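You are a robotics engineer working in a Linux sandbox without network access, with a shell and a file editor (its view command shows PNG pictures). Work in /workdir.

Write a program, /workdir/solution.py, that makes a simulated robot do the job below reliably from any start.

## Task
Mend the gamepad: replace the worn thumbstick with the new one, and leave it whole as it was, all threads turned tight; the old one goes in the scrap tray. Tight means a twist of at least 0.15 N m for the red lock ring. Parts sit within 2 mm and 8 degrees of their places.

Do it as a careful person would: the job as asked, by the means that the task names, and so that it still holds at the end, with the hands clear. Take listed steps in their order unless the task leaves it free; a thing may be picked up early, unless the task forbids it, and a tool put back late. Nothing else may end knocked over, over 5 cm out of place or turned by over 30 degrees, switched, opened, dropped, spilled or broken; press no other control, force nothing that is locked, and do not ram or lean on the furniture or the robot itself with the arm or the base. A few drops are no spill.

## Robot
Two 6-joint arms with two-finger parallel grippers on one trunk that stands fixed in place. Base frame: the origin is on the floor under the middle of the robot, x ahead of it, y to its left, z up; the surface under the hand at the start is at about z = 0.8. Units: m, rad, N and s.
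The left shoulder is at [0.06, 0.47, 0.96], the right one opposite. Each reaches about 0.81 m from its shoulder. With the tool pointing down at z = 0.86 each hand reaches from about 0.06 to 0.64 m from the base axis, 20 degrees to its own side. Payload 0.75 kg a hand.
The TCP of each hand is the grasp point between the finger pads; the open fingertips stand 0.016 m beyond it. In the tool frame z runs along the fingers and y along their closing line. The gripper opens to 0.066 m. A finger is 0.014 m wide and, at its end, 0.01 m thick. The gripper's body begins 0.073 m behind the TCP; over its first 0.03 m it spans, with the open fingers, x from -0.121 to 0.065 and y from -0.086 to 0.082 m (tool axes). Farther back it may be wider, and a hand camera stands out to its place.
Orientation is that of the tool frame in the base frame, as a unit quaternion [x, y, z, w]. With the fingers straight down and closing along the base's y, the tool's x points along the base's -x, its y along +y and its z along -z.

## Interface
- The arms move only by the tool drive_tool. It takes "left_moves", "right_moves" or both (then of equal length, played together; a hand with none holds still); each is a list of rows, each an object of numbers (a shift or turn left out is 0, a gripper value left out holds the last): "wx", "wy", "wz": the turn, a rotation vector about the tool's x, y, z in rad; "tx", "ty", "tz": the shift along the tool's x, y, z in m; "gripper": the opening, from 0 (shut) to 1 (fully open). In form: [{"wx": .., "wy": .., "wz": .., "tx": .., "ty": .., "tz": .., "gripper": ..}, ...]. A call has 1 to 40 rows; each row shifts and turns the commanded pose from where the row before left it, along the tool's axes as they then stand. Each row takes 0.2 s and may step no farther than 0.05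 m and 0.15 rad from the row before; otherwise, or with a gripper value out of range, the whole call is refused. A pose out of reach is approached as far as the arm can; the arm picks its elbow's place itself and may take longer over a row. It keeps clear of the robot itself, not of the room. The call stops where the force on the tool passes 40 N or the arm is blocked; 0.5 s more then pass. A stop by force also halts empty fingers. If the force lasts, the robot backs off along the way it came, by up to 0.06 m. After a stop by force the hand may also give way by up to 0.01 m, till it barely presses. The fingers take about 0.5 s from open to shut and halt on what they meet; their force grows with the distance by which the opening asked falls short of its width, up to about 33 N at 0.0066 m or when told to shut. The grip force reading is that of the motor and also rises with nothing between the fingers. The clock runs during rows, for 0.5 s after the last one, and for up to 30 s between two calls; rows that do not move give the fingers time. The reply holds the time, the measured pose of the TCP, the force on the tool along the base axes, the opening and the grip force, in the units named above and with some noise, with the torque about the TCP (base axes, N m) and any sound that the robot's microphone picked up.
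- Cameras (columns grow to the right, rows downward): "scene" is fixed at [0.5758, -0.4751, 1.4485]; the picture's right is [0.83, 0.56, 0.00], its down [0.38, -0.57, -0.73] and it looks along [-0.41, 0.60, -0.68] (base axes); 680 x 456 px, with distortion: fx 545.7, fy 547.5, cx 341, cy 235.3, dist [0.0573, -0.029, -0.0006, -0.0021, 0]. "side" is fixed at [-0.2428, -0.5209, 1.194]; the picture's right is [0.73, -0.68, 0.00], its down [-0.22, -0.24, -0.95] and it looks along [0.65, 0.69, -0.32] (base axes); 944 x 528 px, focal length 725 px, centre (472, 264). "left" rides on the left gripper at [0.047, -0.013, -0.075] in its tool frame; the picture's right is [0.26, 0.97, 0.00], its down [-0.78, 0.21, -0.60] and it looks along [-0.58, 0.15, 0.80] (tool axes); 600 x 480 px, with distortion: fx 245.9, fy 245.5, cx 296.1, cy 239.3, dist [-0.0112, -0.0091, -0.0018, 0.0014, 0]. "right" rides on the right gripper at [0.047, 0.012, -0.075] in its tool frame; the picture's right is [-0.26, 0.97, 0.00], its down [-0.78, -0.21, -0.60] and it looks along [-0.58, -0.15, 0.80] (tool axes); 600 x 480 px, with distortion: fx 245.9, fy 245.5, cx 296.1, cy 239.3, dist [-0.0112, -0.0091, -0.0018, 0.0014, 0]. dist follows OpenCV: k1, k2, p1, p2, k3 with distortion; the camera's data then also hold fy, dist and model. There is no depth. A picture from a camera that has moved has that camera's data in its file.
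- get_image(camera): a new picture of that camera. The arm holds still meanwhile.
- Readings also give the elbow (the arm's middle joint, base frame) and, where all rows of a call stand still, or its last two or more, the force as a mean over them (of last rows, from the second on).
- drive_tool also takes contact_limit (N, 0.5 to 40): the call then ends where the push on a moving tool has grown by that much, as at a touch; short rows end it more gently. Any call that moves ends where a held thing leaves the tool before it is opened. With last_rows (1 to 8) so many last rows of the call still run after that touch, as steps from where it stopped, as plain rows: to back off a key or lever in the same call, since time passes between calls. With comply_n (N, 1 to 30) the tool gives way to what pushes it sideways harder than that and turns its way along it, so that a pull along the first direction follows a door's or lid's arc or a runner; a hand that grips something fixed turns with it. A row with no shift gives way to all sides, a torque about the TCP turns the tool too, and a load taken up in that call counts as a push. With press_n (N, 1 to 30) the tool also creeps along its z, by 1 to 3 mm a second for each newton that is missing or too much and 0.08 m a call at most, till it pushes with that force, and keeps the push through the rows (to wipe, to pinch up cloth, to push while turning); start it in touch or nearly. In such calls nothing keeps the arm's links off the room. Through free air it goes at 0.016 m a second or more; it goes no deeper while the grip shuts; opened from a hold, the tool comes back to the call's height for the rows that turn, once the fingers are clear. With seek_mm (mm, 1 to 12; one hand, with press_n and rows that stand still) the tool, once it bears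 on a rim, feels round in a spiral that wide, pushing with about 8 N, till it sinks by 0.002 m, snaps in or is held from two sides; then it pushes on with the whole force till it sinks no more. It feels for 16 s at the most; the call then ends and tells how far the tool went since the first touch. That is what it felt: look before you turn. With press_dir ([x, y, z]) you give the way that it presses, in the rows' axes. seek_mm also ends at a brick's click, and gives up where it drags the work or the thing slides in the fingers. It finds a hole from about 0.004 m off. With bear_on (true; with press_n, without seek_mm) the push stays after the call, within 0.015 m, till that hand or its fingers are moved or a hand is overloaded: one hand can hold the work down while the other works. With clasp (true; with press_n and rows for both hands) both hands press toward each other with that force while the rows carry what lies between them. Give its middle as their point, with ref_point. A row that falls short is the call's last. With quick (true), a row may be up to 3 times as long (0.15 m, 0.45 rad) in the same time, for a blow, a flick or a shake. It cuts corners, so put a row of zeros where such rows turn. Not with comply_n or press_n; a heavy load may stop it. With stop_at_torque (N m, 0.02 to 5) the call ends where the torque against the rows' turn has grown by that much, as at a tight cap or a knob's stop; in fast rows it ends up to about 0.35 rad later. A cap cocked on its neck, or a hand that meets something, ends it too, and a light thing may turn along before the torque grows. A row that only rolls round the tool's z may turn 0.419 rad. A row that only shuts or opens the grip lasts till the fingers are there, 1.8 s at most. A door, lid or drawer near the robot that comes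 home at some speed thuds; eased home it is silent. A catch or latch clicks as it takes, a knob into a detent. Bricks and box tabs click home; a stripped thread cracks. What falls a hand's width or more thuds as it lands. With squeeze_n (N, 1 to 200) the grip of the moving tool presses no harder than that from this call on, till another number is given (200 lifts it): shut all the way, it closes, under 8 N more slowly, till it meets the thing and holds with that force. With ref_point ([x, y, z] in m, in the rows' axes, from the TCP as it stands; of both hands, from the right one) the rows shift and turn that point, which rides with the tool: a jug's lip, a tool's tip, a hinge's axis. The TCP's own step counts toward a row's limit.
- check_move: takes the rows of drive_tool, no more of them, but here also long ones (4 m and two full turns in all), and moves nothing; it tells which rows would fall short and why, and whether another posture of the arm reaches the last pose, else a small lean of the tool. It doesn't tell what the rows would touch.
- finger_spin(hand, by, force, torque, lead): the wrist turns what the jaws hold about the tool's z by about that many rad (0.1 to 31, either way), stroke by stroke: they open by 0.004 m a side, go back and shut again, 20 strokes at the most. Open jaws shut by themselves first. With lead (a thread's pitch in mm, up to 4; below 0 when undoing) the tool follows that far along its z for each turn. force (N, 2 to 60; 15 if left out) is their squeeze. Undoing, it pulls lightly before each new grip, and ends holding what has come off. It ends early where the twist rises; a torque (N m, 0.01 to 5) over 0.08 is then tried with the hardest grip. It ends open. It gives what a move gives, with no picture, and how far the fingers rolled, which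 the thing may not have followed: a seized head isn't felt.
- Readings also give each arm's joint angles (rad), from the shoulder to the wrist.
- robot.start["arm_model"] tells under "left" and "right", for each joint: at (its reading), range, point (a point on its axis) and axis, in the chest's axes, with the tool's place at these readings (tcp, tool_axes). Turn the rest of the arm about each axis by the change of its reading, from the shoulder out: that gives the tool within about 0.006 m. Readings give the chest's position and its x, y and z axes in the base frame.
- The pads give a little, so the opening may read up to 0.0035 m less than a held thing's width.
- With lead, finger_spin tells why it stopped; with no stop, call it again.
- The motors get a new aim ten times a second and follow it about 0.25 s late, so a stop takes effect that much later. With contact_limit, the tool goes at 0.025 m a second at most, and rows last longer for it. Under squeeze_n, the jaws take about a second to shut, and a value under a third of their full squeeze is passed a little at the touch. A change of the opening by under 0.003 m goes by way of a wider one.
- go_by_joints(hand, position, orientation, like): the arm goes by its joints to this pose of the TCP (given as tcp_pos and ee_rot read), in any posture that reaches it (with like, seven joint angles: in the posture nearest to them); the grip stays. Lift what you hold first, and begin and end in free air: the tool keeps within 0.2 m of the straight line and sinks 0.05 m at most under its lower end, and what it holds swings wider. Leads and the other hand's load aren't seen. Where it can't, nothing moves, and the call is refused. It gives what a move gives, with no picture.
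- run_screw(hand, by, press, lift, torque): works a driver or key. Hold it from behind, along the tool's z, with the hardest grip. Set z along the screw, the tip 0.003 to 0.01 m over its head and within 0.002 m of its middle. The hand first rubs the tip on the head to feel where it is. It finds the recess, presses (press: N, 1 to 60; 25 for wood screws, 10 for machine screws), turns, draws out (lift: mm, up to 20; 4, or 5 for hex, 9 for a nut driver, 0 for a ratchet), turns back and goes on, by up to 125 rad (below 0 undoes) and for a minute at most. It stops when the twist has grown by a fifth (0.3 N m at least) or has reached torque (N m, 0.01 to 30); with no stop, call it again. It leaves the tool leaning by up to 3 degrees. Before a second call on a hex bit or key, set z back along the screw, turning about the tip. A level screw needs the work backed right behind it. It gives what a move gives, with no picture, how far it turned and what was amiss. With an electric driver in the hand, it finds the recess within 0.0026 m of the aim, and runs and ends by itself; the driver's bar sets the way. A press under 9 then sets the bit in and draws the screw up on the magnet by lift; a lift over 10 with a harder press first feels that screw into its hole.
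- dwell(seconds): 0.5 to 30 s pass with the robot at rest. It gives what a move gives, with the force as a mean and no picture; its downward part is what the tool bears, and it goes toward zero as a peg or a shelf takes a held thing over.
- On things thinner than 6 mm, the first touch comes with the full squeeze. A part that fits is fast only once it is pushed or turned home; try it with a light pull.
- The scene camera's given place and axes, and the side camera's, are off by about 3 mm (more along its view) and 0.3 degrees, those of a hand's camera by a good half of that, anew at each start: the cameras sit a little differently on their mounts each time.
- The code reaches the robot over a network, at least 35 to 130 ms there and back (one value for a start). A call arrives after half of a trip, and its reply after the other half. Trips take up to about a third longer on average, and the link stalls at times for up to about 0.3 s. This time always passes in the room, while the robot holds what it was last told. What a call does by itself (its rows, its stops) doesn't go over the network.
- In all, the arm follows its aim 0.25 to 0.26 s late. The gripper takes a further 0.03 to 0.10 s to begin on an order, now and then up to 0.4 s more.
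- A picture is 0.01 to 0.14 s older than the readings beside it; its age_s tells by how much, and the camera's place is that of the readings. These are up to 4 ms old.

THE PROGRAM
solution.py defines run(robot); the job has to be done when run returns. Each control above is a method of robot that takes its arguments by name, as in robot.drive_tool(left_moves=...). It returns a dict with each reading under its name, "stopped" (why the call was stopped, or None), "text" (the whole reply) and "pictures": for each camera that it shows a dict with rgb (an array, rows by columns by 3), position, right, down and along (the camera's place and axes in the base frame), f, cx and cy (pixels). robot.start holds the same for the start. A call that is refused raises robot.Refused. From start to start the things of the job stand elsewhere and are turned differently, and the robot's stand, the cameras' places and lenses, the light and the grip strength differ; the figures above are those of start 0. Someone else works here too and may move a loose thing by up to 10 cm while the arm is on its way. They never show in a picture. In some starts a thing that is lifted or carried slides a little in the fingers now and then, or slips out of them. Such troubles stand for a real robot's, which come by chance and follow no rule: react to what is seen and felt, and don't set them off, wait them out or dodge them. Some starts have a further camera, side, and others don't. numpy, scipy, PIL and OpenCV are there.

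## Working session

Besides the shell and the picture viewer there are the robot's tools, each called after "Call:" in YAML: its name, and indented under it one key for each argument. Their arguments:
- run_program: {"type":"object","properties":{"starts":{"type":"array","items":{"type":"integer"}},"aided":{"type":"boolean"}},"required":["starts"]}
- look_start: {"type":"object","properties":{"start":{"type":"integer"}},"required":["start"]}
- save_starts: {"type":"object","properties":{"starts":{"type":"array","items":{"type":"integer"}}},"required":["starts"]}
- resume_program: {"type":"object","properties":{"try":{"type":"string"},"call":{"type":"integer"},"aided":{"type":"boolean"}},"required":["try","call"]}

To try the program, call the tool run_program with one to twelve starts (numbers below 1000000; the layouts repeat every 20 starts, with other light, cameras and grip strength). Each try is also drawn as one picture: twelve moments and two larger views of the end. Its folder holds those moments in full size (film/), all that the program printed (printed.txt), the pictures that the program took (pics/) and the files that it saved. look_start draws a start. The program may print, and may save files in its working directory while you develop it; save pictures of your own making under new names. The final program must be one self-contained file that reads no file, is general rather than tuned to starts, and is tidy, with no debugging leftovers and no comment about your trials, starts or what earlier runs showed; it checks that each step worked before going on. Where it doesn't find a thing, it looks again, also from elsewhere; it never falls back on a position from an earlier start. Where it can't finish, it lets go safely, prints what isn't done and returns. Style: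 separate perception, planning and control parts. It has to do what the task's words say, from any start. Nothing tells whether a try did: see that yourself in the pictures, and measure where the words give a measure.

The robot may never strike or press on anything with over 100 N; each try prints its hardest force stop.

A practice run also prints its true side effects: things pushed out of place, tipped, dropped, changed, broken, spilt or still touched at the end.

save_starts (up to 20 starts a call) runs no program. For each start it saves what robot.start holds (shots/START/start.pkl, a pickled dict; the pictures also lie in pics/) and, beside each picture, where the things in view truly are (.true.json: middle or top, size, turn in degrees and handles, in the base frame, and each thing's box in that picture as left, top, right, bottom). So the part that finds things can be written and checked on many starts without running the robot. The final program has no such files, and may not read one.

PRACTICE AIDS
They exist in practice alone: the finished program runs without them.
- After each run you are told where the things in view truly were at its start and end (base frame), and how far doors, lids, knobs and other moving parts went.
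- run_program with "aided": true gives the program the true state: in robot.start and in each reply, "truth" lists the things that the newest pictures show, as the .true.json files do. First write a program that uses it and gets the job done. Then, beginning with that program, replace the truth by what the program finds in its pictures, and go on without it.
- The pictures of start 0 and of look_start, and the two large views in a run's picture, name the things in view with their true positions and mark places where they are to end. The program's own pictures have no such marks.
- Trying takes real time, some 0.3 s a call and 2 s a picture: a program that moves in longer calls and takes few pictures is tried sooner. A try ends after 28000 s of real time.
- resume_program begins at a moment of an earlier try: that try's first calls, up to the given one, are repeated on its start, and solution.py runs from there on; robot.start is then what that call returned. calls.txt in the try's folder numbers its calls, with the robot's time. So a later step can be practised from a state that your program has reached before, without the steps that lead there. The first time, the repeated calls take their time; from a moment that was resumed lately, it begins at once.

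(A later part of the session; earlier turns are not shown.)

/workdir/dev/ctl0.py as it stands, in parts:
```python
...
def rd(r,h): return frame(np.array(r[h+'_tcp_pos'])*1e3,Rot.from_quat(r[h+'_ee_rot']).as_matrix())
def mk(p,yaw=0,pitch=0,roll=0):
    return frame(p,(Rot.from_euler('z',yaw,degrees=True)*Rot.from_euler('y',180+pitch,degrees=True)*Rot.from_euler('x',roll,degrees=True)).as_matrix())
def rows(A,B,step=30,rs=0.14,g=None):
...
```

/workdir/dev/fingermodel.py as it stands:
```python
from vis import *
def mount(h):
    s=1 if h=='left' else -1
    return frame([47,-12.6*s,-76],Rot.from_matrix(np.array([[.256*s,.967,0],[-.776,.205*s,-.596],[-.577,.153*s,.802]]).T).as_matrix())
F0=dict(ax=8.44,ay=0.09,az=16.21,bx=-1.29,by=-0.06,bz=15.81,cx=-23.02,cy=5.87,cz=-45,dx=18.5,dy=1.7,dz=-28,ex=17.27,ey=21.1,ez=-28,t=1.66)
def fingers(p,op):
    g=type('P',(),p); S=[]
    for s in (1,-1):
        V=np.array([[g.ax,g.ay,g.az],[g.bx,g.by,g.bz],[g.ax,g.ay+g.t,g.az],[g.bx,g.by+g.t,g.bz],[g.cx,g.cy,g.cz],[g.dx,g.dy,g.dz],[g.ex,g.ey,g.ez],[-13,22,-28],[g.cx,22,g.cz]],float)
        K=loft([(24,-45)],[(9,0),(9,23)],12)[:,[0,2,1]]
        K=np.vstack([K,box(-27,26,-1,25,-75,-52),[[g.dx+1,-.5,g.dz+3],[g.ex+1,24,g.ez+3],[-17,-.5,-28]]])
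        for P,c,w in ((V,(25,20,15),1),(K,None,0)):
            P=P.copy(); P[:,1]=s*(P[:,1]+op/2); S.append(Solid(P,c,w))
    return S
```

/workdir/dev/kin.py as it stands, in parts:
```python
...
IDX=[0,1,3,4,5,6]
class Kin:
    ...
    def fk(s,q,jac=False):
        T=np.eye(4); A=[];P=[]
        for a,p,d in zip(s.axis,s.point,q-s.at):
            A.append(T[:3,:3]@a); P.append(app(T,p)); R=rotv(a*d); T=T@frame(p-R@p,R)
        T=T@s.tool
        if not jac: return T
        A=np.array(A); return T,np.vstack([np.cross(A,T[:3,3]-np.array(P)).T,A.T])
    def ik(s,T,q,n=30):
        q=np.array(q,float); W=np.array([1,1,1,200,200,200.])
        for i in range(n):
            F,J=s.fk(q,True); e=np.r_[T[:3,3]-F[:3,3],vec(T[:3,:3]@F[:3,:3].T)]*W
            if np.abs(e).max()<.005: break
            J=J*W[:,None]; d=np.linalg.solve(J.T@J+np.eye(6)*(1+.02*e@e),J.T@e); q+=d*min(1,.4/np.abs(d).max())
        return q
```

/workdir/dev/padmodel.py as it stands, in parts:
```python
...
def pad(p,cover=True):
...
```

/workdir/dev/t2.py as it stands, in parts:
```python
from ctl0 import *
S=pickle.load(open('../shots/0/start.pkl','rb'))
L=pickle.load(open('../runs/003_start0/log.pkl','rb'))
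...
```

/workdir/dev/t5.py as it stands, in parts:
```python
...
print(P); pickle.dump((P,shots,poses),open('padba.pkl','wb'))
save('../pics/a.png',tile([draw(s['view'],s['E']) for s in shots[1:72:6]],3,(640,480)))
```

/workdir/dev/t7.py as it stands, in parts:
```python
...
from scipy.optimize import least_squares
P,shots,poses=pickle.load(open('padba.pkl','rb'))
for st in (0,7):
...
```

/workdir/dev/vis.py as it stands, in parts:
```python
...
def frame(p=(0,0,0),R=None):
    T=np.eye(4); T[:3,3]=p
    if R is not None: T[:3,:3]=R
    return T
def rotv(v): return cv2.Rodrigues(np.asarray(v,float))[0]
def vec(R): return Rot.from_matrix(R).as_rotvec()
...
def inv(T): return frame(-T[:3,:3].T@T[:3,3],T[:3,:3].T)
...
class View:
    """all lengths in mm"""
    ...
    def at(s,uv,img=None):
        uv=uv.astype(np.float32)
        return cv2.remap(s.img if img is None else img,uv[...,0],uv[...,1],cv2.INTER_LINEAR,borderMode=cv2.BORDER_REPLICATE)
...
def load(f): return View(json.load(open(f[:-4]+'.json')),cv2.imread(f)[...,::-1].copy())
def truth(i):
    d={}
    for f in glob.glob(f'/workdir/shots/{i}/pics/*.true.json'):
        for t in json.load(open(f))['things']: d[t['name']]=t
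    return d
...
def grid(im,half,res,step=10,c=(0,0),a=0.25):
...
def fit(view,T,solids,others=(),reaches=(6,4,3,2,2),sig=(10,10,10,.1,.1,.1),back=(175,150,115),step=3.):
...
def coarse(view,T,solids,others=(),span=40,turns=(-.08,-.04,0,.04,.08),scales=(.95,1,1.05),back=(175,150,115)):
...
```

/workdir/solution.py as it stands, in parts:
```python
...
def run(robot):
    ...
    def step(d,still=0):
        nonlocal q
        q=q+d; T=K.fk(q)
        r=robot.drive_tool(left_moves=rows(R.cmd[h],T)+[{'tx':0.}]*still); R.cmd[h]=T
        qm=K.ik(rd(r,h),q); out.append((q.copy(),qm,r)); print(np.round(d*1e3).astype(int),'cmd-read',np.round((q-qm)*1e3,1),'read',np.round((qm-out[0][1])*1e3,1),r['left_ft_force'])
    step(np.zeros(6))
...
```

```bash
cd /workdir/dev; cat > t8.py <<'E'
from kin import *
from ctl0 import *
S=pickle.load(open('../shots/0/start.pkl','rb')); K=Kin(S,'left')
L=pickle.load(open('../runs/004_start0/log.pkl','rb'))
E=[];T=[]
for qc,qm,r in L:
    F,J=K.fk(qm,True); tau=J.T@np.r_[r['left_ft_force'],np.array(r['left_torque'])*1e3]/1e3
    E.append(qc-qm);T.append(tau)
E=np.array(E)*1e3;T=np.array(T)
for j in range(6):
    p=np.polyfit(T[:,j],E[:,j],1); print(j,p,np.std(E[:,j]-np.polyval(p,T[:,j])).round(2),E[:,j].std().round(2))
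print(L[5][2]['text'])
import matplotlib; matplotlib.use('Agg'); import matplotlib.pyplot as plt
f,a=plt.subplots(2,6,figsize=(18,7))
Q=np.array([l[1] for l in L])*1e3; C=np.array([l[0] for l in L])*1e3
for j in range(6):
    a[0,j].plot(T[:,j],E[:,j],'.'); a[1,j].plot(C[:42,j]-C[0,j],Q[:42,j]-C[0,j],'.-'); a[1,j].grid()
plt.tight_layout(); plt.savefig('../pics/a.png')
E
python t8.py; sed -n 1,80p ../runs/004_start0/printed.txt | cut -c1-150
```

```text
0 [-0.929  1.022] 2.83 2.83
1 [-4.997 -3.746] 11.02 11.59
2 [-2.619 -0.581] 4.67 6.79
3 [-20.05    2.912] 3.36 4.49
4 [-0.548 -1.494] 3.05 3.13
5 [-36.178  -0.965] 3.62 3.84
t: 7.4
left_tcp_pos: [0.3498, 0.1194, 0.9273]
left_ee_rot: [0.498, 0.867, -0.003, -0.014]
left_ft_force: [2.3, -2.8, -0.8]
left_torque: [-0.12, -0.19, -0.02]
left_opening: 0.0663
left_finger_force: 0.1
left_joint angles: [0.873, 0.401, 0.0, 1.459, 0.016, 1.304, -0.173]
left_elbow: [0.1721, 0.3381, 1.214]
right_tcp_pos: [0.2793, -0.0713, 1.0484]
right_ee_rot: [0.001, 1.0, -0.007, -0.004]
right_ft_force: [-0.1, 1.7, -0.1]
right_torque: [-0.04, -0.01, -0.03]
right_opening: 0.0661
right_finger_force: 0.0
right_joint angles: [1.068, 0.353, 0.0, 1.127, 0.002, 1.679, 1.068]
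right_elbow: [0.136, -0.3306, 1.2205]
left joints allow a turn about the tool's z of: [2.793, -3.142]
chest position: [-0.0001, -0.0001, 0.9601]
chest axes: [[1.0, 0.0, 0.0], [0.0, 1.0, 0.0], [0.0, 0.0, 1.0]]
go left [363. 121. 927.] err [0.3 4.1 2.3] [0.214 0.141 0.411] None [-4.8, 5.6, -0.3] 0.0663 t 2.3
[0 0 0 0 0 0] cmd-read [ 6.3 10.1 -8.2 -0.  -1.9 -0.9] read [0. 0. 0. 0. 0. 0.] [-4.8, 4.7, -0.3]
[ 4 -4  4  4  4  4] cmd-read [ 6.1  4.3 -2.7  3.3  0.5  1.8] read [ 4.2  1.8 -1.6  0.7  1.6  1.3] [-1.3, 1.5, -0.6]
[ 4 -4  4  4  4  4] cmd-read [ 2.1  1.4  0.2  9.1 -2.5 -0.9] read [12.2  0.7 -0.5 -1.1  8.6  8. ] [-4.7, 4.8, -1.2]
[ 4 -4  4  4  4  4] cmd-read [ 5.9 -3.1  4.2  3.9  0.9  1. ] read [12.3  1.2 -0.4  8.1  9.2 10.1] [0.7, -1.2, -0.4]
[ 4 -4  4  4  4  4] cmd-read [ 2.5 -6.7  5.1  8.4  3.2  0.2] read [19.7  0.8  2.7  7.6 10.9 14.9] [3.2, -3.8, 0.6]
[ 4 -4  4  4  4  4] cmd-read [  2.5 -11.6   7.3   4.1   0.1   2.4] read [23.8  1.7  4.5 15.9 18.  16.7] [2.3, -2.8, -0.8]
[ 4 -4  4  4  4  4] cmd-read [  1.  -15.3  10.3   6.6   1.    1.4] read [29.2  1.4  5.5 17.4 21.1 21.7] [5.3, -6.0, -1.0]
[ 4 -4  4  4  4  4] cmd-read [  4.1 -19.4  11.7   3.5  -4.6   3.5] read [30.2  1.5  8.1 24.5 30.7 23.6] [3.4, -3.7, -1.4]
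[ 4 -4  4  4  4  4] cmd-read [  2.4 -20.6   7.7   8.5   2.2   1.7] read [35.9 -1.3 16.1 23.5 27.9 29.4] [7.6, -8.8, -0.8]
[ 4 -4  4  4  4  4] cmd-read [  5.1 -23.7  11.3   2.9  -1.5   5.1] read [37.2 -2.1 16.5 33.1 35.6 30. ] [5.6, -6.9, -1.9]
[ 4 -4  4  4  4  4] cmd-read [  4.  -19.1   7.7   7.9  -1.    3.7] read [ 42.3 -10.8  24.1  32.1  39.1  35.4] [6.8, -8.3, -1.2]
[-4  4 -4 -4 -4 -4] cmd-read [  0.5 -15.6   4.7   2.4  -9.3   0.5] read [ 41.8 -10.3  23.   33.6  43.4  34.6] [0.4, -1.9, -2.2]
[-4  4 -4 -4 -4 -4] cmd-read [ -1.2 -11.    0.9   0.3  -4.   -1.6] read [ 39.5 -10.9  22.9  31.7  34.1  32.6] [1.3, -1.7, -1.7]
[-4  4 -4 -4 -4 -4] cmd-read [-1.  -6.4 -0.8  0.6 -6.2 -2.5] read [ 35.2 -11.5  20.6  27.4  32.3  29.6] [-2.6, 2.5, -1.5]
[-4  4 -4 -4 -4 -4] cmd-read [-3.8 -3.5 -2.5  0.8 -6.5 -6.4] read [ 34.  -10.4  18.3  23.2  28.6  29.5] [-3.9, 3.2, -1.0]
[-4  4 -4 -4 -4 -4] cmd-read [-3.7  0.6 -1.9  0.6 -6.  -7.4] read [ 30.  -10.5  13.7  19.4  24.   26.5] [-2.9, 4.4, -0.8]
[-4  4 -4 -4 -4 -4] cmd-read [-2.9  5.  -4.9 -0.5 -3.9 -7.3] read [ 25.1 -10.9  12.7  16.5  18.   22.4] [-5.3, 6.3, -0.4]
[-4  4 -4 -4 -4 -4] cmd-read [-1.4  5.1 -2.3 -1.5 -3.2 -6.6] read [19.6 -7.   6.1 13.5 13.2 17.7] [-1.8, 1.6, -0.2]
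[-4  4 -4 -4 -4 -4] cmd-read [ 0.9  4.7 -2.  -5.4 -7.1 -4.4] read [13.4 -2.6  1.8 13.4 13.2 11.5] [-5.1, 6.8, -0.4]
[-4  4 -4 -4 -4 -4] cmd-read [-2.8  6.3 -6.   1.9 -2.  -2.2] read [13.1 -0.2  1.8  2.1  4.1  5.3] [-4.6, 5.3, 1.0]
[-4  4 -4 -4 -4 -4] cmd-read [-1.7  5.1 -4.4 -1.4 -4.5 -3.1] read [ 8.   5.  -3.8  1.4  2.6  2.1] [-6.1, 6.2, -1.0]
[-4  4 -4 -4 -4 -4] cmd-read [-2.7  4.8 -5.  -2.  -4.5 -5. ] read [ 5.   9.3 -7.2 -2.  -1.4  0.1] [-5.7, 6.3, 0.3]
[-4  4 -4 -4 -4 -4] cmd-read [-0.8  7.  -4.6 -3.3 -3.4 -3.8] read [ -1.   11.2 -11.6  -4.7  -6.5  -5.1] [-5.2, 3.9, -0.2]
[-4  4 -4 -4 -4 -4] cmd-read [-0.4  5.5 -3.1  3.2 -2.4 -3. ] read [ -5.3  16.6 -17.1 -15.2 -11.5  -9.9] [-5.3, 5.5, -0.4]
[-4  4 -4 -4 -4 -4] cmd-read [-3.7  4.3 -1.2  1.2 -1.4 -5.9] read [ -6.   21.8 -23.  -17.2 -16.5 -11. ] [-2.1, 2.2, 0.9]
[-4  4 -4 -4 -4 -4] cmd-read [-2.1  4.8 -1.9 -2.9 -5.1 -5.3] read [-11.6  25.3 -26.3 -17.1 -16.8 -15.6] [-4.9, 5.9, -0.8]
[-4  4 -4 -4 -4 -4] cmd-read [-3.7  3.  -0.7  4.2 -1.4 -7.4] read [-14.1  31.1 -31.5 -28.2 -24.5 -17.5] [-1.6, 2.2, 1.2]
[ 4 -4  4  4  4  4] cmd-read [ 1.  -0.8  1.4  6.2  5.  -2.3] read [-14.7  31.  -29.6 -26.2 -26.9 -18.6] [1.2, -1.2, 0.4]
[ 4 -4  4  4  4  4] cmd-read [ 5.4 -4.3  4.1  1.7 -2.3  4.8] read [-15.1  30.4 -28.3 -17.7 -15.6 -21.7] [1.0, 0.2, -0.6]
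[ 4 -4  4  4  4  4] cmd-read [ 1.8 -8.4  6.6  4.5 -0.7  1.5] read [ -7.5  30.5 -26.8 -16.5 -13.3 -14.4] [4.1, -2.4, -0.1]
[ 4 -4  4  4  4  4] cmd-read [ -0.4 -13.4   4.5  11.8   0.8  -1.7] read [ -1.3  31.5 -20.7 -19.8 -10.7  -7.2] [6.1, -6.1, -0.1]
[ 4 -4  4  4  4  4] cmd-read [  3.6 -16.1   0.3   5.3   6.8   2.6] read [ -1.3  30.2 -12.5  -9.3 -12.7  -7.5] [6.2, -6.0, -1.3]
[ 4 -4  4  4  4  4] cmd-read [  2.8 -20.6   5.3   5.9   0.7   5.6] read [  3.5  30.7 -13.5  -5.9  -2.6  -6.5] [5.2, -6.7, -2.1]
[ 4 -4  4  4  4  4] cmd-read [  0.6 -21.5   6.   12.2  -0.2  -6.2] read [  9.7  27.6 -10.2  -8.2   2.3   9.3] [6.4, -6.8, -1.0]
[ 4 -4  4  4  4  4] cmd-read [  4.2 -20.5   4.7   4.3   1.8  -1.9] read [10.1 22.6 -4.9  3.7  4.3  9. ] [7.4, -8.3, -0.7]
[ 4 -4  4  4  4  4] cmd-read [  3.3 -21.7   6.8   5.4  -2.7   0.7] read [14.9 19.8 -3.   6.6 12.8 10.3] [5.4, -5.8, -2.9]
[ 4 -4  4  4  4  4] cmd-read [  1.1 -19.2   5.2   9.2   0.5  -1.5] read [21.2 13.4  2.6  6.8 13.6 16.6] [6.9, -8.1, -0.6]
[ 4 -4  4  4  4  4] cmd-read [  2.8 -23.   10.1   5.7  -4.6   0.6] read [23.4 13.2  1.7 14.3 22.7 18.5] [6.5, -6.2, -2.3]
[ 4 -4  4  4  4  4] cmd-read [  0.2 -18.6   3.9   9.5   1.2  -0.2] read [30.1  4.7 11.9 14.5 20.9 23.3] [8.1, -8.2, -0.9]
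[0 0 0 0 0 0] cmd-read [ -0.4 -17.9   3.9   9.4   0.5  -0.8] read [30.7  4.  11.9 14.6 21.6 23.9] [7.2, -6.6, -1.5]
[0 0 0 0 0 0] cmd-read [ -0.8 -17.3   3.6   9.4   0.2  -1.2] read [31.   3.4 12.2 14.6 21.9 24.3] [5.2, -6.0, -1.0]
[0 0 0 0 0 0] cmd-read [ -1.1 -17.1   4.    9.4  -0.4  -1.5] read [31.3  3.2 11.8 14.6 22.5 24.6] [5.4, -5.7, -1.7]
[-48  22  27 -43 -26 -32] cmd-read [ 2.3  5.2  3.1 -1.6 -0.4 -0.4] read [-20.    3.4  39.7 -17.5  -3.9  -8.5] [0.6, -0.5, 2.5]
[0 0 0 0 0 0] cmd-read [ 1.6  5.2  2.   0.4  0.1 -1.7] read [-19.3   3.4  40.7 -19.5  -4.3  -7.2] [0.9, -0.2, 2.0]
[-23 -42 -22  28  15  26] cmd-read [  2.  -19.6  -4.3   2.7  -2.7   7.3] read [-42.9 -13.3  24.9   6.4  13.8   9.9] [1.2, -0.9, -4.0]
[ 21  29 -49 -48 -39  32] cmd-read [ 1.1  7.8 -7.9 -2.2 -6.9  3.1] read [-20.8 -11.3 -20.7 -37.3 -21.   45.8] [-4.8, 3.9, 0.2]
[ 31 -15  35  41  35 -47] cmd-read [-0.4 -7.9 12.7  9.7 -0.1 -6.9] read [ 11.4 -10.3  -6.4  -8.1   6.8   9.1] [2.6, -4.0, 0.3]
[-12  36  44  34  20 -44] cmd-read [-1.4  6.5  7.8  4.6  1.8 -3.4] read [ -0.1  11.   42.6  30.8  25.2 -38. ] [-0.5, -0.1, 1.8]
[ 16  43 -37 -41  18  42] cmd-read [ 4.7  4.9 -2.2 -0.3 -3.1  2.9] read [ 9.8 55.4 15.3 -5.9 47.8 -2.2] [-4.0, 4.9, 0.7]
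[0 0 0 0 0 0] cmd-read [ 1.6  5.2 -2.2  4.6 -1.  -1.5] read [ 12.8  55.1  15.3 -10.7  45.7   2.2] [-4.4, 3.5, -0.4]
[-44 -45 -29 -21 -10  36] cmd-read [  1.9 -15.8 -11.3  -3.2  -1.9   5.5] read [-31.9  31.   -4.5 -23.8  36.3  31. ] [1.5, -2.0, -4.0]
[-19  36 -42  49  16 -29] cmd-read [  1.1  10.9 -12.4   5.6   3.4  -4.3] read [-49.7  39.9 -45.6  15.9  47.1  11.5] [-6.0, 6.0, -1.4]
[ 11 -37  47 -43 -45  36] cmd-read [  7.1 -21.2   8.   -5.3  -7.7   6.9] read [-44.8  35.  -19.2 -16.3  12.7  36.8] [7.6, -8.5, -0.9]
[ 43 -13  43  17  25 -23] cmd-read [ -0.6 -17.2   4.9   8.2  -1.5  -5.8] read [  6.1  18.5  26.9 -13.2  31.5  26.8] [6.5, -8.3, -1.7]
[-10  20 -27 -14 -35 -25] cmd-read [ -1.2   5.1 -17.9  -0.3   0.6  -5.5] read [ -3.5  16.7  22.9 -19.   -6.    1.3] [-2.7, 3.8, -0.8]
[0 0 0 0 0 0] cmd-read [ -1.    4.5 -11.9  -0.9  -0.3  -6.1] read [ -3.6  17.4  16.8 -18.3  -5.    1.9] [-3.4, 3.0, -0.9]
[-45  35  42  24 -32 -18] cmd-read [-0.8 10.5  1.2  4.  -0.6 -0.3] read [-48.5  46.7  46.2   0.4 -36.5 -21.8] [0.7, -0.3, 2.5]
[ 13 -20 -41 -38 -15 -25] cmd-read [  6.4 -11.2 -12.8  -3.3  -1.2  -2.9] read [-42.8  48.   19.7 -30.2 -51.  -44.3] [-0.1, -0.7, -3.9]
[ 33 -44 -39  25  28  25] cmd-read [  0.9 -14.4 -12.3   8.7   2.1  -0.4] read [ -3.8   7.6 -19.9 -17.6 -26.4 -22.1] [0.8, -1.4, -3.6]
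[-23 -23 -33 -49  41  42] cmd-read [ -2.2 -13.1 -11.6  -4.8  -0.9   1.3] read [-23.3 -16.2 -53.7 -53.   17.6  17.9] [2.2, -2.8, -4.0]
[ 38  30  13  30 -19  15] cmd-read [-4.6 15.  -2.1 10.  -1.1 -2.4] read [ 16.7 -14.3 -50.1 -38.2  -0.8  36.9] [0.1, -0.2, 2.7]
[0 0 0 0 0 0] cmd-read [-4.9 12.8 -3.9  4.7  0.5 -4.2] read [ 17.  -12.1 -48.3 -33.   -2.3  38.7] [-2.2, 2.2, 1.2]
[ 41  31 -16  49  26 -22] cmd-read [  1.1   9.3 -10.6   7.8   2.2  -2.6] read [ 51.7  22.4 -57.6  12.5  22.   15.3] [-4.8, 8.0, -1.8]
[-18  26  19 -44  26 -49] cmd-read [ 1.   6.8  8.6 -0.2 -2.7 -6.4] read [ 34.3  50.7 -57.5 -23.1  52.6 -29.8] [1.0, -0.5, 2.3]
[-22 -26  48  18 -50  40] cmd-read [ -0.1 -19.1   9.2   7.9  -8.3   1.6] read [ 13.   50.7 -10.5 -13.1   8.7   2.5] [6.6, -7.8, -0.7]
[ 25 -30  11  30  49 -21] cmd-read [  1.6 -17.1   0.1   7.3   6.5  -4.3] read [ 36.6  18.6   9.3  17.2  42.7 -13.1] [6.4, -8.0, -0.9]
[-46  11  22 -50 -20  44] cmd-read [-0.2 -5.5  3.3 -3.6 -4.8  5.8] read [ -7.8  17.6  28.2 -21.9  33.5  20.8] [4.2, -4.2, 0.5]
[0 0 0 0 0 0] cmd-read [-0.  -4.9  2.  -3.6 -4.1  5.9] read [ -8.   17.   29.5 -21.9  32.8  20.7] [3.9, -3.9, 1.1]
[-25  40 -11  28  25  29] cmd-read [ 0.5 10.4 -9.4  4.7 -0.4  3.9] read [-33.   42.2  29.9  -2.3  53.9  51.8] [-5.5, 5.8, -0.6]
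[ 26 -42 -34 -44 -39 -34] cmd-read [  3.2 -15.2 -13.    0.2  -2.1  -4.3] read [-10.2  26.1  -0.7 -42.2  16.4  25.9] [1.0, -1.3, -3.4]
[-13 -49 -32  41  31 -34] cmd-read [ -1.7 -20.2  -6.1   6.   -2.9  -0.7] read [-18.3 -17.4 -39.3  -7.1  48.4 -12.2] [4.0, -4.0, -3.1]
[ 33  16  48 -16 -30  16] cmd-read [ 3.2 -0.2  1.5  1.1 -2.4  2.9] read [  9.6 -21.1   1.3 -18.4  17.5   0.1] [3.6, -4.7, 1.0]
[ 12  17  18 -31 -28 -48] cmd-read [ 6.1 12.4 -2.6 -1.8  1.8 -0.5] read [ 18.6 -16.6  23.  -46.9 -14.8 -44.9] [1.4, -0.9, 3.0]
[0 0 0 0 0 0] cmd-read [ 5.4 11.5 -3.8  0.2  3.3  0.9] read [ 19.3 -15.8  24.2 -48.9 -16.3 -46.3] [0.5, 0.2, 3.3]
[-44  48 -11  15 -24  14] cmd-read [ 3.   5.5 -7.3  6.5 -0.9  3.4] read [-22.2  37.8  16.9 -40.6 -36.5 -35.1] [-4.6, 5.2, 0.2]
[ 22  14 -40  36  34 -11] cmd-read [ 5.   4.8 -3.6  5.7  0.6 -2.1] read [ -2.6  52.4 -26.5  -3.7  -3.8 -40.9] [-5.6, 6.4, -0.5]
[-25 -11  13  19 -27  29] cmd-read [ 0.7 -6.3  6.9  8.7 -3.5  6.6] read [-23.7  52.7 -23.7  11.9 -26.3 -21.1] [4.1, -3.6, 1.7]
[ 43  12 -14 -49  40 -24] cmd-read [ 3.4  5.8 -2.  -2.6 -0.5 -0.8] read [ 16.6  53.  -28.6 -25.2  10.9 -37.2] [-5.9, 6.1, -0.1]Traceback (most recent call last):
  File "/workdir/dev/t8.py", line 13, in <module>
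    import matplotlib; matplotlib.use('Agg'); import matplotlib.pyplot as plt
    ^^^^^^^^^^^^^^^^^
ModuleNotFoundError: No module named 'matplotlib'
```

```bash
cd /workdir/dev; cat > t8.py <<'E'
from kin import *
from ctl0 import *
S=pickle.load(open('../shots/0/start.pkl','rb')); K=Kin(S,'left')
L=pickle.load(open('../runs/004_start0/log.pkl','rb'))
q0=None
for qc,qm,r in L[:42]:
    qj=np.array(r['left_joint angles'])[IDX]; F,J=K.fk(qj,True); tau=J.T@np.r_[r['left_ft_force'],np.array(r['left_torque'])*1e3]/1e3
    if q0 is None: q0=qj
    print(np.round((qc-qj)*1e3).astype(int),np.round((qj-q0)*1e3).astype(int),(F[:3,3]-rd(r,'left')[:3,3]).round(1),np.round((qm-qj)*1e3).astype(int),tau.round(2))
E
python t8.py
```

```text
[ 6  9 -8  2 -3 -2] [0 0 0 0 0 0] [ 0.   0.  -0.1] [-1 -1  0  2 -1 -1] [ 0.24  0.5   2.14  0.    1.49 -0.01]
[ 5  5 -2  6  1  2] [ 5  0 -2  0  0  0] [ 0.2 -0.5  0.8] [-2  1  1  3  1  0] [ 0.05  0.39  0.79 -0.06  0.45 -0.05]
[ 4  1  2 10 -4 -1] [10  0 -2  0  9  7] [0.9 0.2 0.6] [ 1  0  2  1 -1  0] [ 0.22  0.58  2.07  0.02  1.16 -0.02]
[ 6 -3  6  3 -2  2] [12  0 -2 11 11  8] [-0.2 -0.3  0.9] [ 0  1  2 -1 -2  1] [ 0.1   0.01 -0.4  -0.03 -0.4   0.01]
[ 3 -7  6  7  2  2] [19  0  2 11 11 12] [-0.1 -0.3  0.4] [ 0  0  1 -1 -1  2] [ 0.06 -0.46 -1.61 -0.12 -1.02 -0.06]
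[  3 -11   7   4   1   1] [23  0  5 18 16 17] [ 0.2 -0.3  0.5] [ 0  1  0  0  1 -2] [ 0.03  0.03 -1.02 -0.06 -0.94 -0.02]
[  0 -15   9   8   2   1] [30  0  7 18 19 21] [-0.3 -0.3  0. ] [-2  1 -1  1  1 -1] [-0.13  0.02 -2.17 -0.09 -1.77 -0.01]
[  4 -19  11   4  -3   4] [30  0  9 26 28 22] [ 0.1 -0.4  0.3] [-1  1  0  0  2  0] [-0.13  0.27 -1.24 -0.11 -1.21 -0.01]
[  3 -22   8   8   1   2] [35 -1 16 26 28 28] [-0.  -0.  -0.2] [ 0 -1  1 -1 -1  0] [-0.15 -0.13 -3.21 -0.12 -2.41 -0.04]
[  5 -24  11   5   0   5] [37 -3 17 33 33 29] [ 0.3 -0.2  0.1] [-1  0  0  2  2  0] [-0.03  0.38 -2.2  -0.08 -1.96 -0.02]
[  4 -21   9   7  -3   3] [ 42 -10  23  35  40  35] [-0.2 -0.3 -0.2] [ 0 -1  2 -1 -1 -1] [-0.06 -0.01 -2.94 -0.09 -2.34 -0.05]
[  0 -17   5   3  -9  -1] [ 42 -10  23  35  42  35] [-0.1 -0.4 -0.3] [-1 -1  1  0  1 -2] [ 0.37  0.73 -0.08  0.09 -0.56  0.01]
[ -2 -11   1   2  -4  -3] [ 40 -12  23  32  33  33] [-0.1 -0.3  0.3] [-1  1  0  2  1 -2] [ 0.    0.9   0.07  0.09 -0.23  0.01]
[-1 -7  1  0 -8 -2] [ 35 -12  19  30  33  28] [-0.1 -0.5  0.5] [-1  0  2 -1 -1  0] [ 0.21  0.87  1.53  0.13  0.79 -0.  ]
[-3 -3 -3  1 -7 -6] [ 33 -12  19  25  28  28] [0.1 0.1 0.4] [0 1 0 0 0 0] [0.45 0.79 1.89 0.24 1.17 0.01]
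[-4  1 -2 -1 -4 -6] [ 30 -12  14  23  21  24] [-0.2 -0.9  0.4] [-1  1  0 -2  2  1] [-0.24  0.69  1.89 -0.02  1.22  0.  ]
[-2  3 -2 -1 -6 -7] [ 24 -10  10  19  19  21] [ 0.4 -0.4  0.2] [ 0 -1  3 -1 -2  0] [0.03 0.62 2.65 0.08 1.84 0.01]
[-1  4 -1 -2 -5 -5] [19 -7  5 16 14 15] [-0.  -0.2  0.2] [ 0 -1  2 -1 -1  1] [0.16 0.34 0.91 0.17 0.65 0.  ]
[ 0  4 -3 -6 -7 -4] [14 -3  3 16 12 10] [-0.6 -0.4 -0.3] [-1  0 -1 -1  1  0] [-0.27  0.47  2.55 -0.02  1.72  0.05]
[-2  6 -6  2 -3 -1] [12 -1  2  4  4  3] [0.1 0.1 0.1] [0 0 0 0 0 1] [-0.03 -0.06  1.89  0.08  1.58  0.05]
[-1  3 -3 -2 -7 -2] [ 7  6 -5  4  4  0] [-0.  -0.  -0.3] [ 0 -2  2 -1 -2  1] [0.23 0.73 2.74 0.19 1.72 0.03]
[-1  4 -5 -2 -5 -4] [ 3  9 -7  0 -2 -2] [ 0.5  0.3 -0.1] [1 0 0 0 0 1] [0.05 0.34 2.52 0.09 1.89 0.02]
[ 0  6 -4 -5 -6 -3] [ -2  11 -12  -1  -5  -7] [-0.3  0.   0. ] [ 0  0  1 -2 -2  1] [0.57 0.46 2.02 0.3  1.43 0.04]
[ 1  5 -2  2 -5 -2] [ -7  16 -18 -12 -10 -12] [0.1 0.1 0.4] [ 1  0  1 -1 -2  1] [0.11 0.3  2.14 0.09 1.39 0.01]
[-3  4 -1  0 -3 -6] [ -7  21 -23 -14 -16 -12] [-0.2 -0.   0.2] [ 0  0  0 -1 -1  0] [ 0.02 -0.23  0.69  0.11  0.69  0.02]
[-2  2  0 -4 -7 -6] [-12  27 -28 -14 -16 -16] [-0.1 -0.5 -0.4] [ 0 -2  2 -1 -1 -1] [-0.24  0.63  2.39  0.06  1.52  0.07]
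[-2  3 -2  4 -1 -5] [-16  30 -30 -26 -26 -21] [ 0.3  0.4 -0.1] [ 1  0 -1  0  1  2] [-0.16 -0.35  0.54  0.03  0.66  0.01]
[ 2 -3  2  6  3 -1] [-16  32 -30 -24 -26 -21] [ 0.1  0.2 -0.5] [ 1 -2  1  0 -1  1] [ 0.01 -0.34 -0.69 -0.12 -0.43 -0.04]
[ 6 -7  6  3 -5  3] [-16  32 -30 -17 -14 -21] [ 0.3  0.1 -0.4] [ 0 -2  2  1 -2 -2] [-0.39  0.07 -0.16 -0.23 -0.29 -0.02]
[ 1 -9  8  5 -3  2] [ -7  30 -28 -15 -12 -16] [-0.3 -0.4  0.4] [-1  0  2  0 -2  0] [-0.67 -0.29 -1.43 -0.33 -1.08  0.  ]
[  0 -13   3   9   1  -1] [ -2  30 -19 -15 -12  -9] [-0.6 -0.3  0. ] [ 0  1 -1 -3  1  0] [-0.13 -0.26 -2.41 -0.24 -1.68 -0.09]
[  4 -17   2   5   5   3] [ -2  30 -14  -7 -12  -9] [ 0.1 -0.3  0.4] [ 0  0  2  0 -1  0] [-0.27  0.1  -2.26 -0.2  -1.87 -0.03]
[  3 -21   4   7   0   5] [  3  30 -12  -5  -3  -7] [-0.2  0.3 -0.3] [ 0  0 -1  1  0 -1] [ 0.31  0.44 -2.03  0.02 -1.88 -0.07]
[  1 -23   8  11  -3  -5] [  9  28 -12  -5   4   7] [-0.1 -0.3  0.2] [ 0 -1  2 -1 -2  1] [-0.15 -0.08 -2.57 -0.19 -2.03 -0.02]
[  5 -20   5   5   1  -1] [ 9 21 -5  5  4  7] [0.3 0.  0.6] [0 1 1 1 0 1] [-0.07 -0.09 -2.99 -0.13 -2.2  -0.02]
[  4 -23   8   7  -3   0] [14 20 -4  7 12 10] [ 0.6 -0.1  0.1] [ 0 -1  2  1  0 -1] [-0.13  0.88 -1.61 -0.16 -1.74 -0.03]
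[  1 -20   6  11  -1  -3] [21 13  2  7 14 17] [ 0.1 -0.   0.2] [-1  0  1  2 -1 -2] [ 0.01 -0.14 -2.91 -0.1  -2.14 -0.05]
[  3 -24  10   4  -6   1] [23 13  2 18 23 17] [-0.5 -0.2 -0.1] [ 0  0  0 -2 -1  0] [-0.46  0.54 -2.1  -0.27 -1.97 -0.02]
[  0 -21   6   8  -2   1] [30  6 10 18 23 21] [-0.4 -0.5 -0.2] [-1 -2  2 -2 -3  1] [-0.42  0.08 -2.97 -0.29 -2.21 -0.07]
[  0 -19   6   8  -2   1] [30  4 10 18 23 21] [-0.1 -0.4  0.4] [ 0 -1  2 -2 -2  2] [-0.6   0.39 -2.31 -0.37 -1.89 -0.03]
[  0 -19   4   8  -2   1] [30  4 12 18 23 21] [-0.2  0.  -0.3] [ 0 -1  1 -2 -2  2] [-0.06  0.18 -1.99 -0.1  -1.57 -0.05]
[  0 -17   4   8  -2   1] [30  2 12 18 23 21] [-0.1  0.1  0.4] [ 1  1  0 -2 -1  2] [-0.22  0.54 -1.74 -0.18 -1.53 -0.04]
```

```bash
cd /workdir/dev; python - <<'E'
import pickle
from vis import *
P,_,_=pickle.load(open('padba.pkl','rb'))
s=open('padmodel.py').read()
s+='\nP1='+repr({k:round(float(v),2) for k,v in dict(P,cz0=P['top']).items()})+'\n'
open('padmodel.py','w').write(s)
E
cat > ctl1.py <<'E'
import numpy as np, pickle, time
from vis import *
from kin import *
from ctl0 import rd,mk,rows
from fingermodel import *
from padmodel import *
from scipy.optimize import least_squares
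PADC=pad(P1); PADN=pad(P1,False)
class Arm:
    def __init__(s,rig,h,start):
        s.rig=rig; s.h=h; s.K=Kin(start,h); s.cmd=rd(start,h); s.q=s.K.at.copy(); s.qc=s.K.ik(s.cmd,s.q)
        s.x=np.zeros(12); s.obs=[]; s.local=np.eye(4)
        s.M,q,_=fit(View(start['pictures'][h]),inv(mount(h)),fingers(F0,start[h+'_opening']*1e3),reaches=(12,8,4,2,2),sig=[2]*3+[.003]*3)
        s.lag=np.array([[-1.5,-18,-4,-1,-4,-4],[3,5,7,6,0,2]])*1e-3
        s.update(start)
    def update(s,r):
        s.read=rd(r,s.h); s.q=s.K.ik(s.read,np.array(r[s.h+'_joint angles'])[IDX]); s.op=r[s.h+'_opening']*1e3; s.F=np.array(r[s.h+'_ft_force']); s.Tq=np.array(r[s.h+'_torque']); s.gf=r[s.h+'_finger_force']
    def model(s,q,x=None):
        x=s.x if x is None else x
        return frame(x[9:12])@s.K.fk(q+x[:6]*1e-3)@frame(x[6:9])
    @property
    def pose(s): return s.model(s.q)
    def aim(s,T,q=None):
        return s.K.ik(frame(-s.x[9:12])@T@frame(-s.x[6:9]),(s.q if q is None else q)+s.x[:6]*1e-3)-s.x[:6]*1e-3
    def calib(s):
        def res(x):
            out=[]
            for q,T in s.obs:
                F=s.model(q,x); out.append(np.r_[F[:3,3]-T[:3,3],vec(F[:3,:3]@T[:3,:3].T)*200]/.4)
            return np.r_[np.ravel(out),x/np.array([30]*3+[60]*3+[2]*6)]
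        r=least_squares(res,s.x); s.x=r.x; return np.abs(r.fun[:-12].reshape(-1,6)*.4).max(0)
    def drive(s,rws,tag='',**kw):
        r=s.rig.call('drive_tool',**{s.h+'_moves':rws},**kw); return r
    def go(s,T,g=None,step=30,rs=.14,still=0,tag='go',**kw):
        q=s.aim(T); d=q-s.q; qc=q+np.where(d>0,s.lag[1],s.lag[0])
        keep=np.abs(d)<1.2e-3; qc[keep]=np.clip(s.qc,s.q+s.lag[0]*.7,s.q+s.lag[1]*.7)[keep]
        C=s.K.fk(qc); q0=s.q
        r=s.drive(rows(s.cmd,C,step=step,rs=rs,g=g)+[{'tx':0.}]*still,**kw); s.cmd=C; s.qc=qc
        if tag: s.show(tag,T)
        return r
    def settle(s,T,tol=.8,n=6,**kw):
        for i in range(n):
            s.go(T,tag='',**kw)
            if np.linalg.norm(s.pose[:3,3]-T[:3,3])<tol: break
        s.show(f'settle{i}',T)
    def grip(s,g,**kw):
        s.drive([{'gripper':float(g)}]+[{'tx':0.}]*2,**kw); s.show('grip')
    def show(s,tag,T=None):
        B=s.pose; r=s.rig.r
        print(s.rig.n,s.h[0],tag,(B[:3,3]-s.rig.W[:3,3]).round(1),'' if T is None else ('err',(B[:3,3]-T[:3,3]).round(1).tolist(),np.degrees(vec(B[:3,:3]@T[:3,:3].T)).round(1).tolist()),'lag',np.round((s.qc-s.q)*1e3).astype(int),'F',s.F,s.Tq,'op',round(s.op,1),s.gf,r['stopped'] or '',{k:v for k,v in r.items() if not k.startswith(('left','right','chest','t','pictures','stopped'))} or '')
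    def pic(s,tag=''):
        r=s.rig.call('get_image',camera=s.h); v=View(r['pictures'][s.h]); v.q=s.K.ik(v.T@inv(mount(s.h)),s.q); v.C=s.model(v.q)@inv(s.M); v.op=s.op; v.M=s.M; v.h=s.h; v.tag=tag; v.n=s.rig.n
        s.rig.views.append(v); return v
    def padview(s,S=PADC,tag='pad',use=True):
        v=s.pic(tag); oth=[(s.M,fingers(F0,s.op))]; W=s.rig.W
        T=inv(v.C)@W
        if len(s.obs)<2: T,sc=coarse(v,T,S,oth)
        T,q,E=fit(v,T,S,oth); Tt=W@inv(T)@s.M; F=s.model(v.q); v.Cp=W@inv(T)
        print('  padview',round(q,2),(Tt[:3,3]-F[:3,3]).round(1),np.degrees(vec(Tt[:3,:3]@F[:3,:3].T)).round(1),end=' ')
        if q>.35 and use: s.obs.append((v.q,Tt)); print('res',s.calib().round(1),end='')
        print(); return v
class Rig:
    def __init__(s,robot):
        s.robot=robot; s.r=robot.start; s.n=0; s.views=[]; s.texts=[]
        s.truth={t['name']:t for t in robot.start['truth']}
        c=np.array(s.truth['black oval cover']['centre'])*1e3; s.W=frame([c[0],c[1],800])
        s.arms={h:Arm(s,h,robot.start) for h in ('left','right')}
    def call(s,name,**kw):
        r=getattr(s.robot,name)(**kw); s.n+=1; s.texts.append((s.n,name,r['text']))
        for t in r.get('truth') or []: s.truth[t['name']]=t
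        if 'left_tcp_pos' in r:
            s.r=r
            for a in s.arms.values(): a.update(r)
        return r
    def tell(s,*names):
        for n in names:
            t=s.truth[n]; print('   ',n,(np.array(t['centre'])*1e3-s.W[:3,3]).round(1),t['yaw'],t['tilt'],t['foot_top_z'])
    def __getstate__(s):
        d=dict(s.__dict__); d['robot']=None; d['views']=[]; d['r']={k:v for k,v in s.r.items() if k!='pictures'}; return d
    def check(s,name):
        pickle.dump(s,open(name+'.pkl','wb')); print('CHECK',name,'call',s.n); s.dump()
    def dump(s):
        out=[]
        for v in s.views:
            w=View.__new__(View); w.__dict__=dict(v.__dict__); w.img=None; out.append(w)
        pickle.dump(out,open('views.pkl','wb')); open('texts.txt','w').write('\n\n'.join(f'## {n} {k}\n{t}' for n,k,t in s.texts))
def resume(robot,f):
    s=pickle.load(open(f,'rb')); s.robot=robot; return s
def views(run):
    V=pickle.load(open(f'/workdir/runs/{run}/views.pkl','rb'))
    for v in V: v.img=v.rgb.astype(np.float32)
    return V
def lookat(arm,p,dist,azim,elev,up=0):
    """tool pose with the camera at dist from p"""
    a,e=np.radians([azim,elev]); z=-np.array([np.cos(a)*np.cos(e),np.sin(a)*np.cos(e),np.sin(e)])
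    x=np.cross(z,[0,0,1.]); x/=np.linalg.norm(x); C=frame(p-z*dist,np.c_[x,np.cross(z,x),z])@frame(R=rotv([-np.radians(up),0,0]))
    return C@arm.M
E
cat > ../solution.py <<'E'
import sys; sys.path.insert(0,'/workdir/dev')
from ctl1 import *
def run(robot):
    R=Rig(robot); L=R.arms['left']; Rt=R.arms['right']; o=R.W[:3,3]
    Rt.go(mk([260,-300,1020],0))
    for p,yaw,pi in [((0,0,130),-30,0),((0,20,110),-90,0),((-10,0,90),-130,-8),((0,0,75),-90,0)]:
        L.go(mk(o+p,yaw,pi)); L.padview()
    R.check('cal')
    L.settle(mk(o+[0,-3.6,65],-90)); L.padview()
    L.settle(mk(o+[0,-3.6,49.5],-90),step=8); L.padview(use=False)
    L.grip(0,squeeze_n=20); L.pic('gripped'); R.call('get_image',camera='scene')
    R.check('gripped')
    T=L.pose
    for dz in (2,4,6,9,12,16,22,30,45):
        L.go(frame([0,0,dz])@T,step=2,still=2,tag=f'up{dz}')
        if dz in (6,12,22,45): L.pic(); R.tell('black oval cover','white gamepad')
    R.call('get_image',camera='scene'); R.call('get_image',camera='side')
    R.check('lifted')
E
```

```text
(no output)
```

Call:
run_program:
  starts: [0]
  aided: true

```text
start 0: the program crashed; ended at 5 s after 3 calls; force stops 0; side effects: none; picture: runs/005_start0/film.png
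truly, at the start (base frame, m): new thumbstick middle [0.384, 0.216, 0.82], turned 3.0 degrees; red lock ring middle [0.363, 0.121, 0.835], turned -90.0 degrees; black oval cover middle [0.363, 0.095, 0.837], turned -90.0 degrees; worn thumbstick middle [0.363, 0.121, 0.836], turned -90.0 degrees; pad scrap top [0.332, -0.153, 0.804], turned -90.0 degrees; spare part block middle [0.325, -0.057, 0.806], turned -90.0 degrees; scrap tray middle [0.332, -0.153, 0.811], turned -90.0 degrees; white gamepad middle [0.367, 0.095, 0.826], turned -90.0 degrees; repair card middle [0.444, -0.117, 0.85], turned -97.0 degrees; white trackball middle [0.47, 0.285, 0.818], turned -114.0 degrees; blue parts tray middle [0.47, 0.285, 0.808], turned -114.0 degrees; kitchen scale tare button middle [0.564, 0.335, 0.819], slid to -0.0 (shut 0.0, open 0.002); grey resin ball cup middle [0.67, 0.22, 0.806], turned -90.0 degrees; steel parts dish middle [0.6, -0.13, 0.821], turned -90.0 degrees; kitchen scale middle [0.65, 0.39, 0.809], turned -90.0 degrees; cell tester key middle [0.688, 0.092, 0.818], slid to -0.0 (shut 0.0, open 0.002)
truly, at the end (base frame, m): new thumbstick middle [0.384, 0.216, 0.82], turned 3.0 degrees; red lock ring middle [0.363, 0.121, 0.835], turned -90.0 degrees; black oval cover middle [0.363, 0.095, 0.837], turned -90.0 degrees; worn thumbstick middle [0.363, 0.121, 0.836], turned -90.0 degrees; pad scrap top [0.332, -0.153, 0.804], turned -90.0 degrees; white gamepad middle [0.367, 0.095, 0.826], turned -90.0 degrees; spare part block middle [0.325, -0.057, 0.806], turned -90.0 degrees; repair card middle [0.444, -0.117, 0.85], turned -97.0 degrees; white trackball middle [0.47, 0.285, 0.818], turned -114.0 degrees; blue parts tray middle [0.47, 0.285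, 0.808], turned -114.0 degrees; scrap tray middle [0.332, -0.153, 0.811], turned -90.0 degrees; kitchen scale tare button middle [0.564, 0.335, 0.819], slid to -0.0 (shut 0.0, open 0.002); cell tester key middle [0.688, 0.092, 0.818], slid to -0.0 (shut 0.0, open 0.002); steel parts dish middle [0.6, -0.13, 0.821], turned -90.0 degrees; white battery cell middle [0.679, 0.0, 0.807], turned -90.0 degrees; grey resin ball cup middle [0.67, 0.22, 0.806], turned -90.0 degrees
truly, parts that move: kitchen scale tare button slides from 0 (shut) to 2 (open) mm: -0 at the start, -0 to -0 on the way, -0 at the end; cell tester key slides from 0 (shut) to 2 (open) mm: -0 at the start, -0 to -0 on the way, -0 at the end
1 r go [-103.3 -394.2  223.1] ('err', [-0.3, 0.8, 3.1], [1.0, -0.1, 0.2]) lag [ 5 -9  9 -7 -2  8] F [4.6 3.4 2.1] [-0.14  0.07 -0.04] op 66.1 0.1  
2 l go [ -1.1   0.4 129.7] ('err', [-1.1, 0.4, -0.3], [0.1, 0.4, -0.3]) lag [  4   4  -3   1 -10   2] F [-5.5  6.7 -0.7] [ 0.17  0.01 -0.01] op 66.3 0.1  
Traceback (most recent call last):
  File "solution.py", line 7, in run
    L.go(mk(o+p,yaw,pi)); L.padview()
                          ~~~~~~~~~^^
  File "/workdir/dev/ctl1.py", line 57, in padview
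    if len(s.obs)<2: T,sc=coarse(v,T,S,oth)
                          ~~~~~~^^^^^^^^^^^
  File "/workdir/dev/vis.py", line 160, in coarse
    E=outline(view,[(T,solids)]+list(others),back=back,use=[0],step=6.)
  File "/workdir/dev/vis.py", line 99, in outline
    if hi[0]<0 or hi[1]<0 or lo[0]>view.w or lo[1]>view.h: continue
                                             ^^^^^^^^^^^^
numpy._core._exceptions._UFuncNoLoopError: ufunc 'greater' did not contain a loop with signature matching types (<class 'numpy.dtypes.Float64DType'>, <class 'numpy.dtypes.StrDType'>) -> None
```

```bash
cd /workdir/dev; sed -i 's/v.h=s.h;/v.hand=s.h;/' ctl1.py
```

```text
(no output)
```

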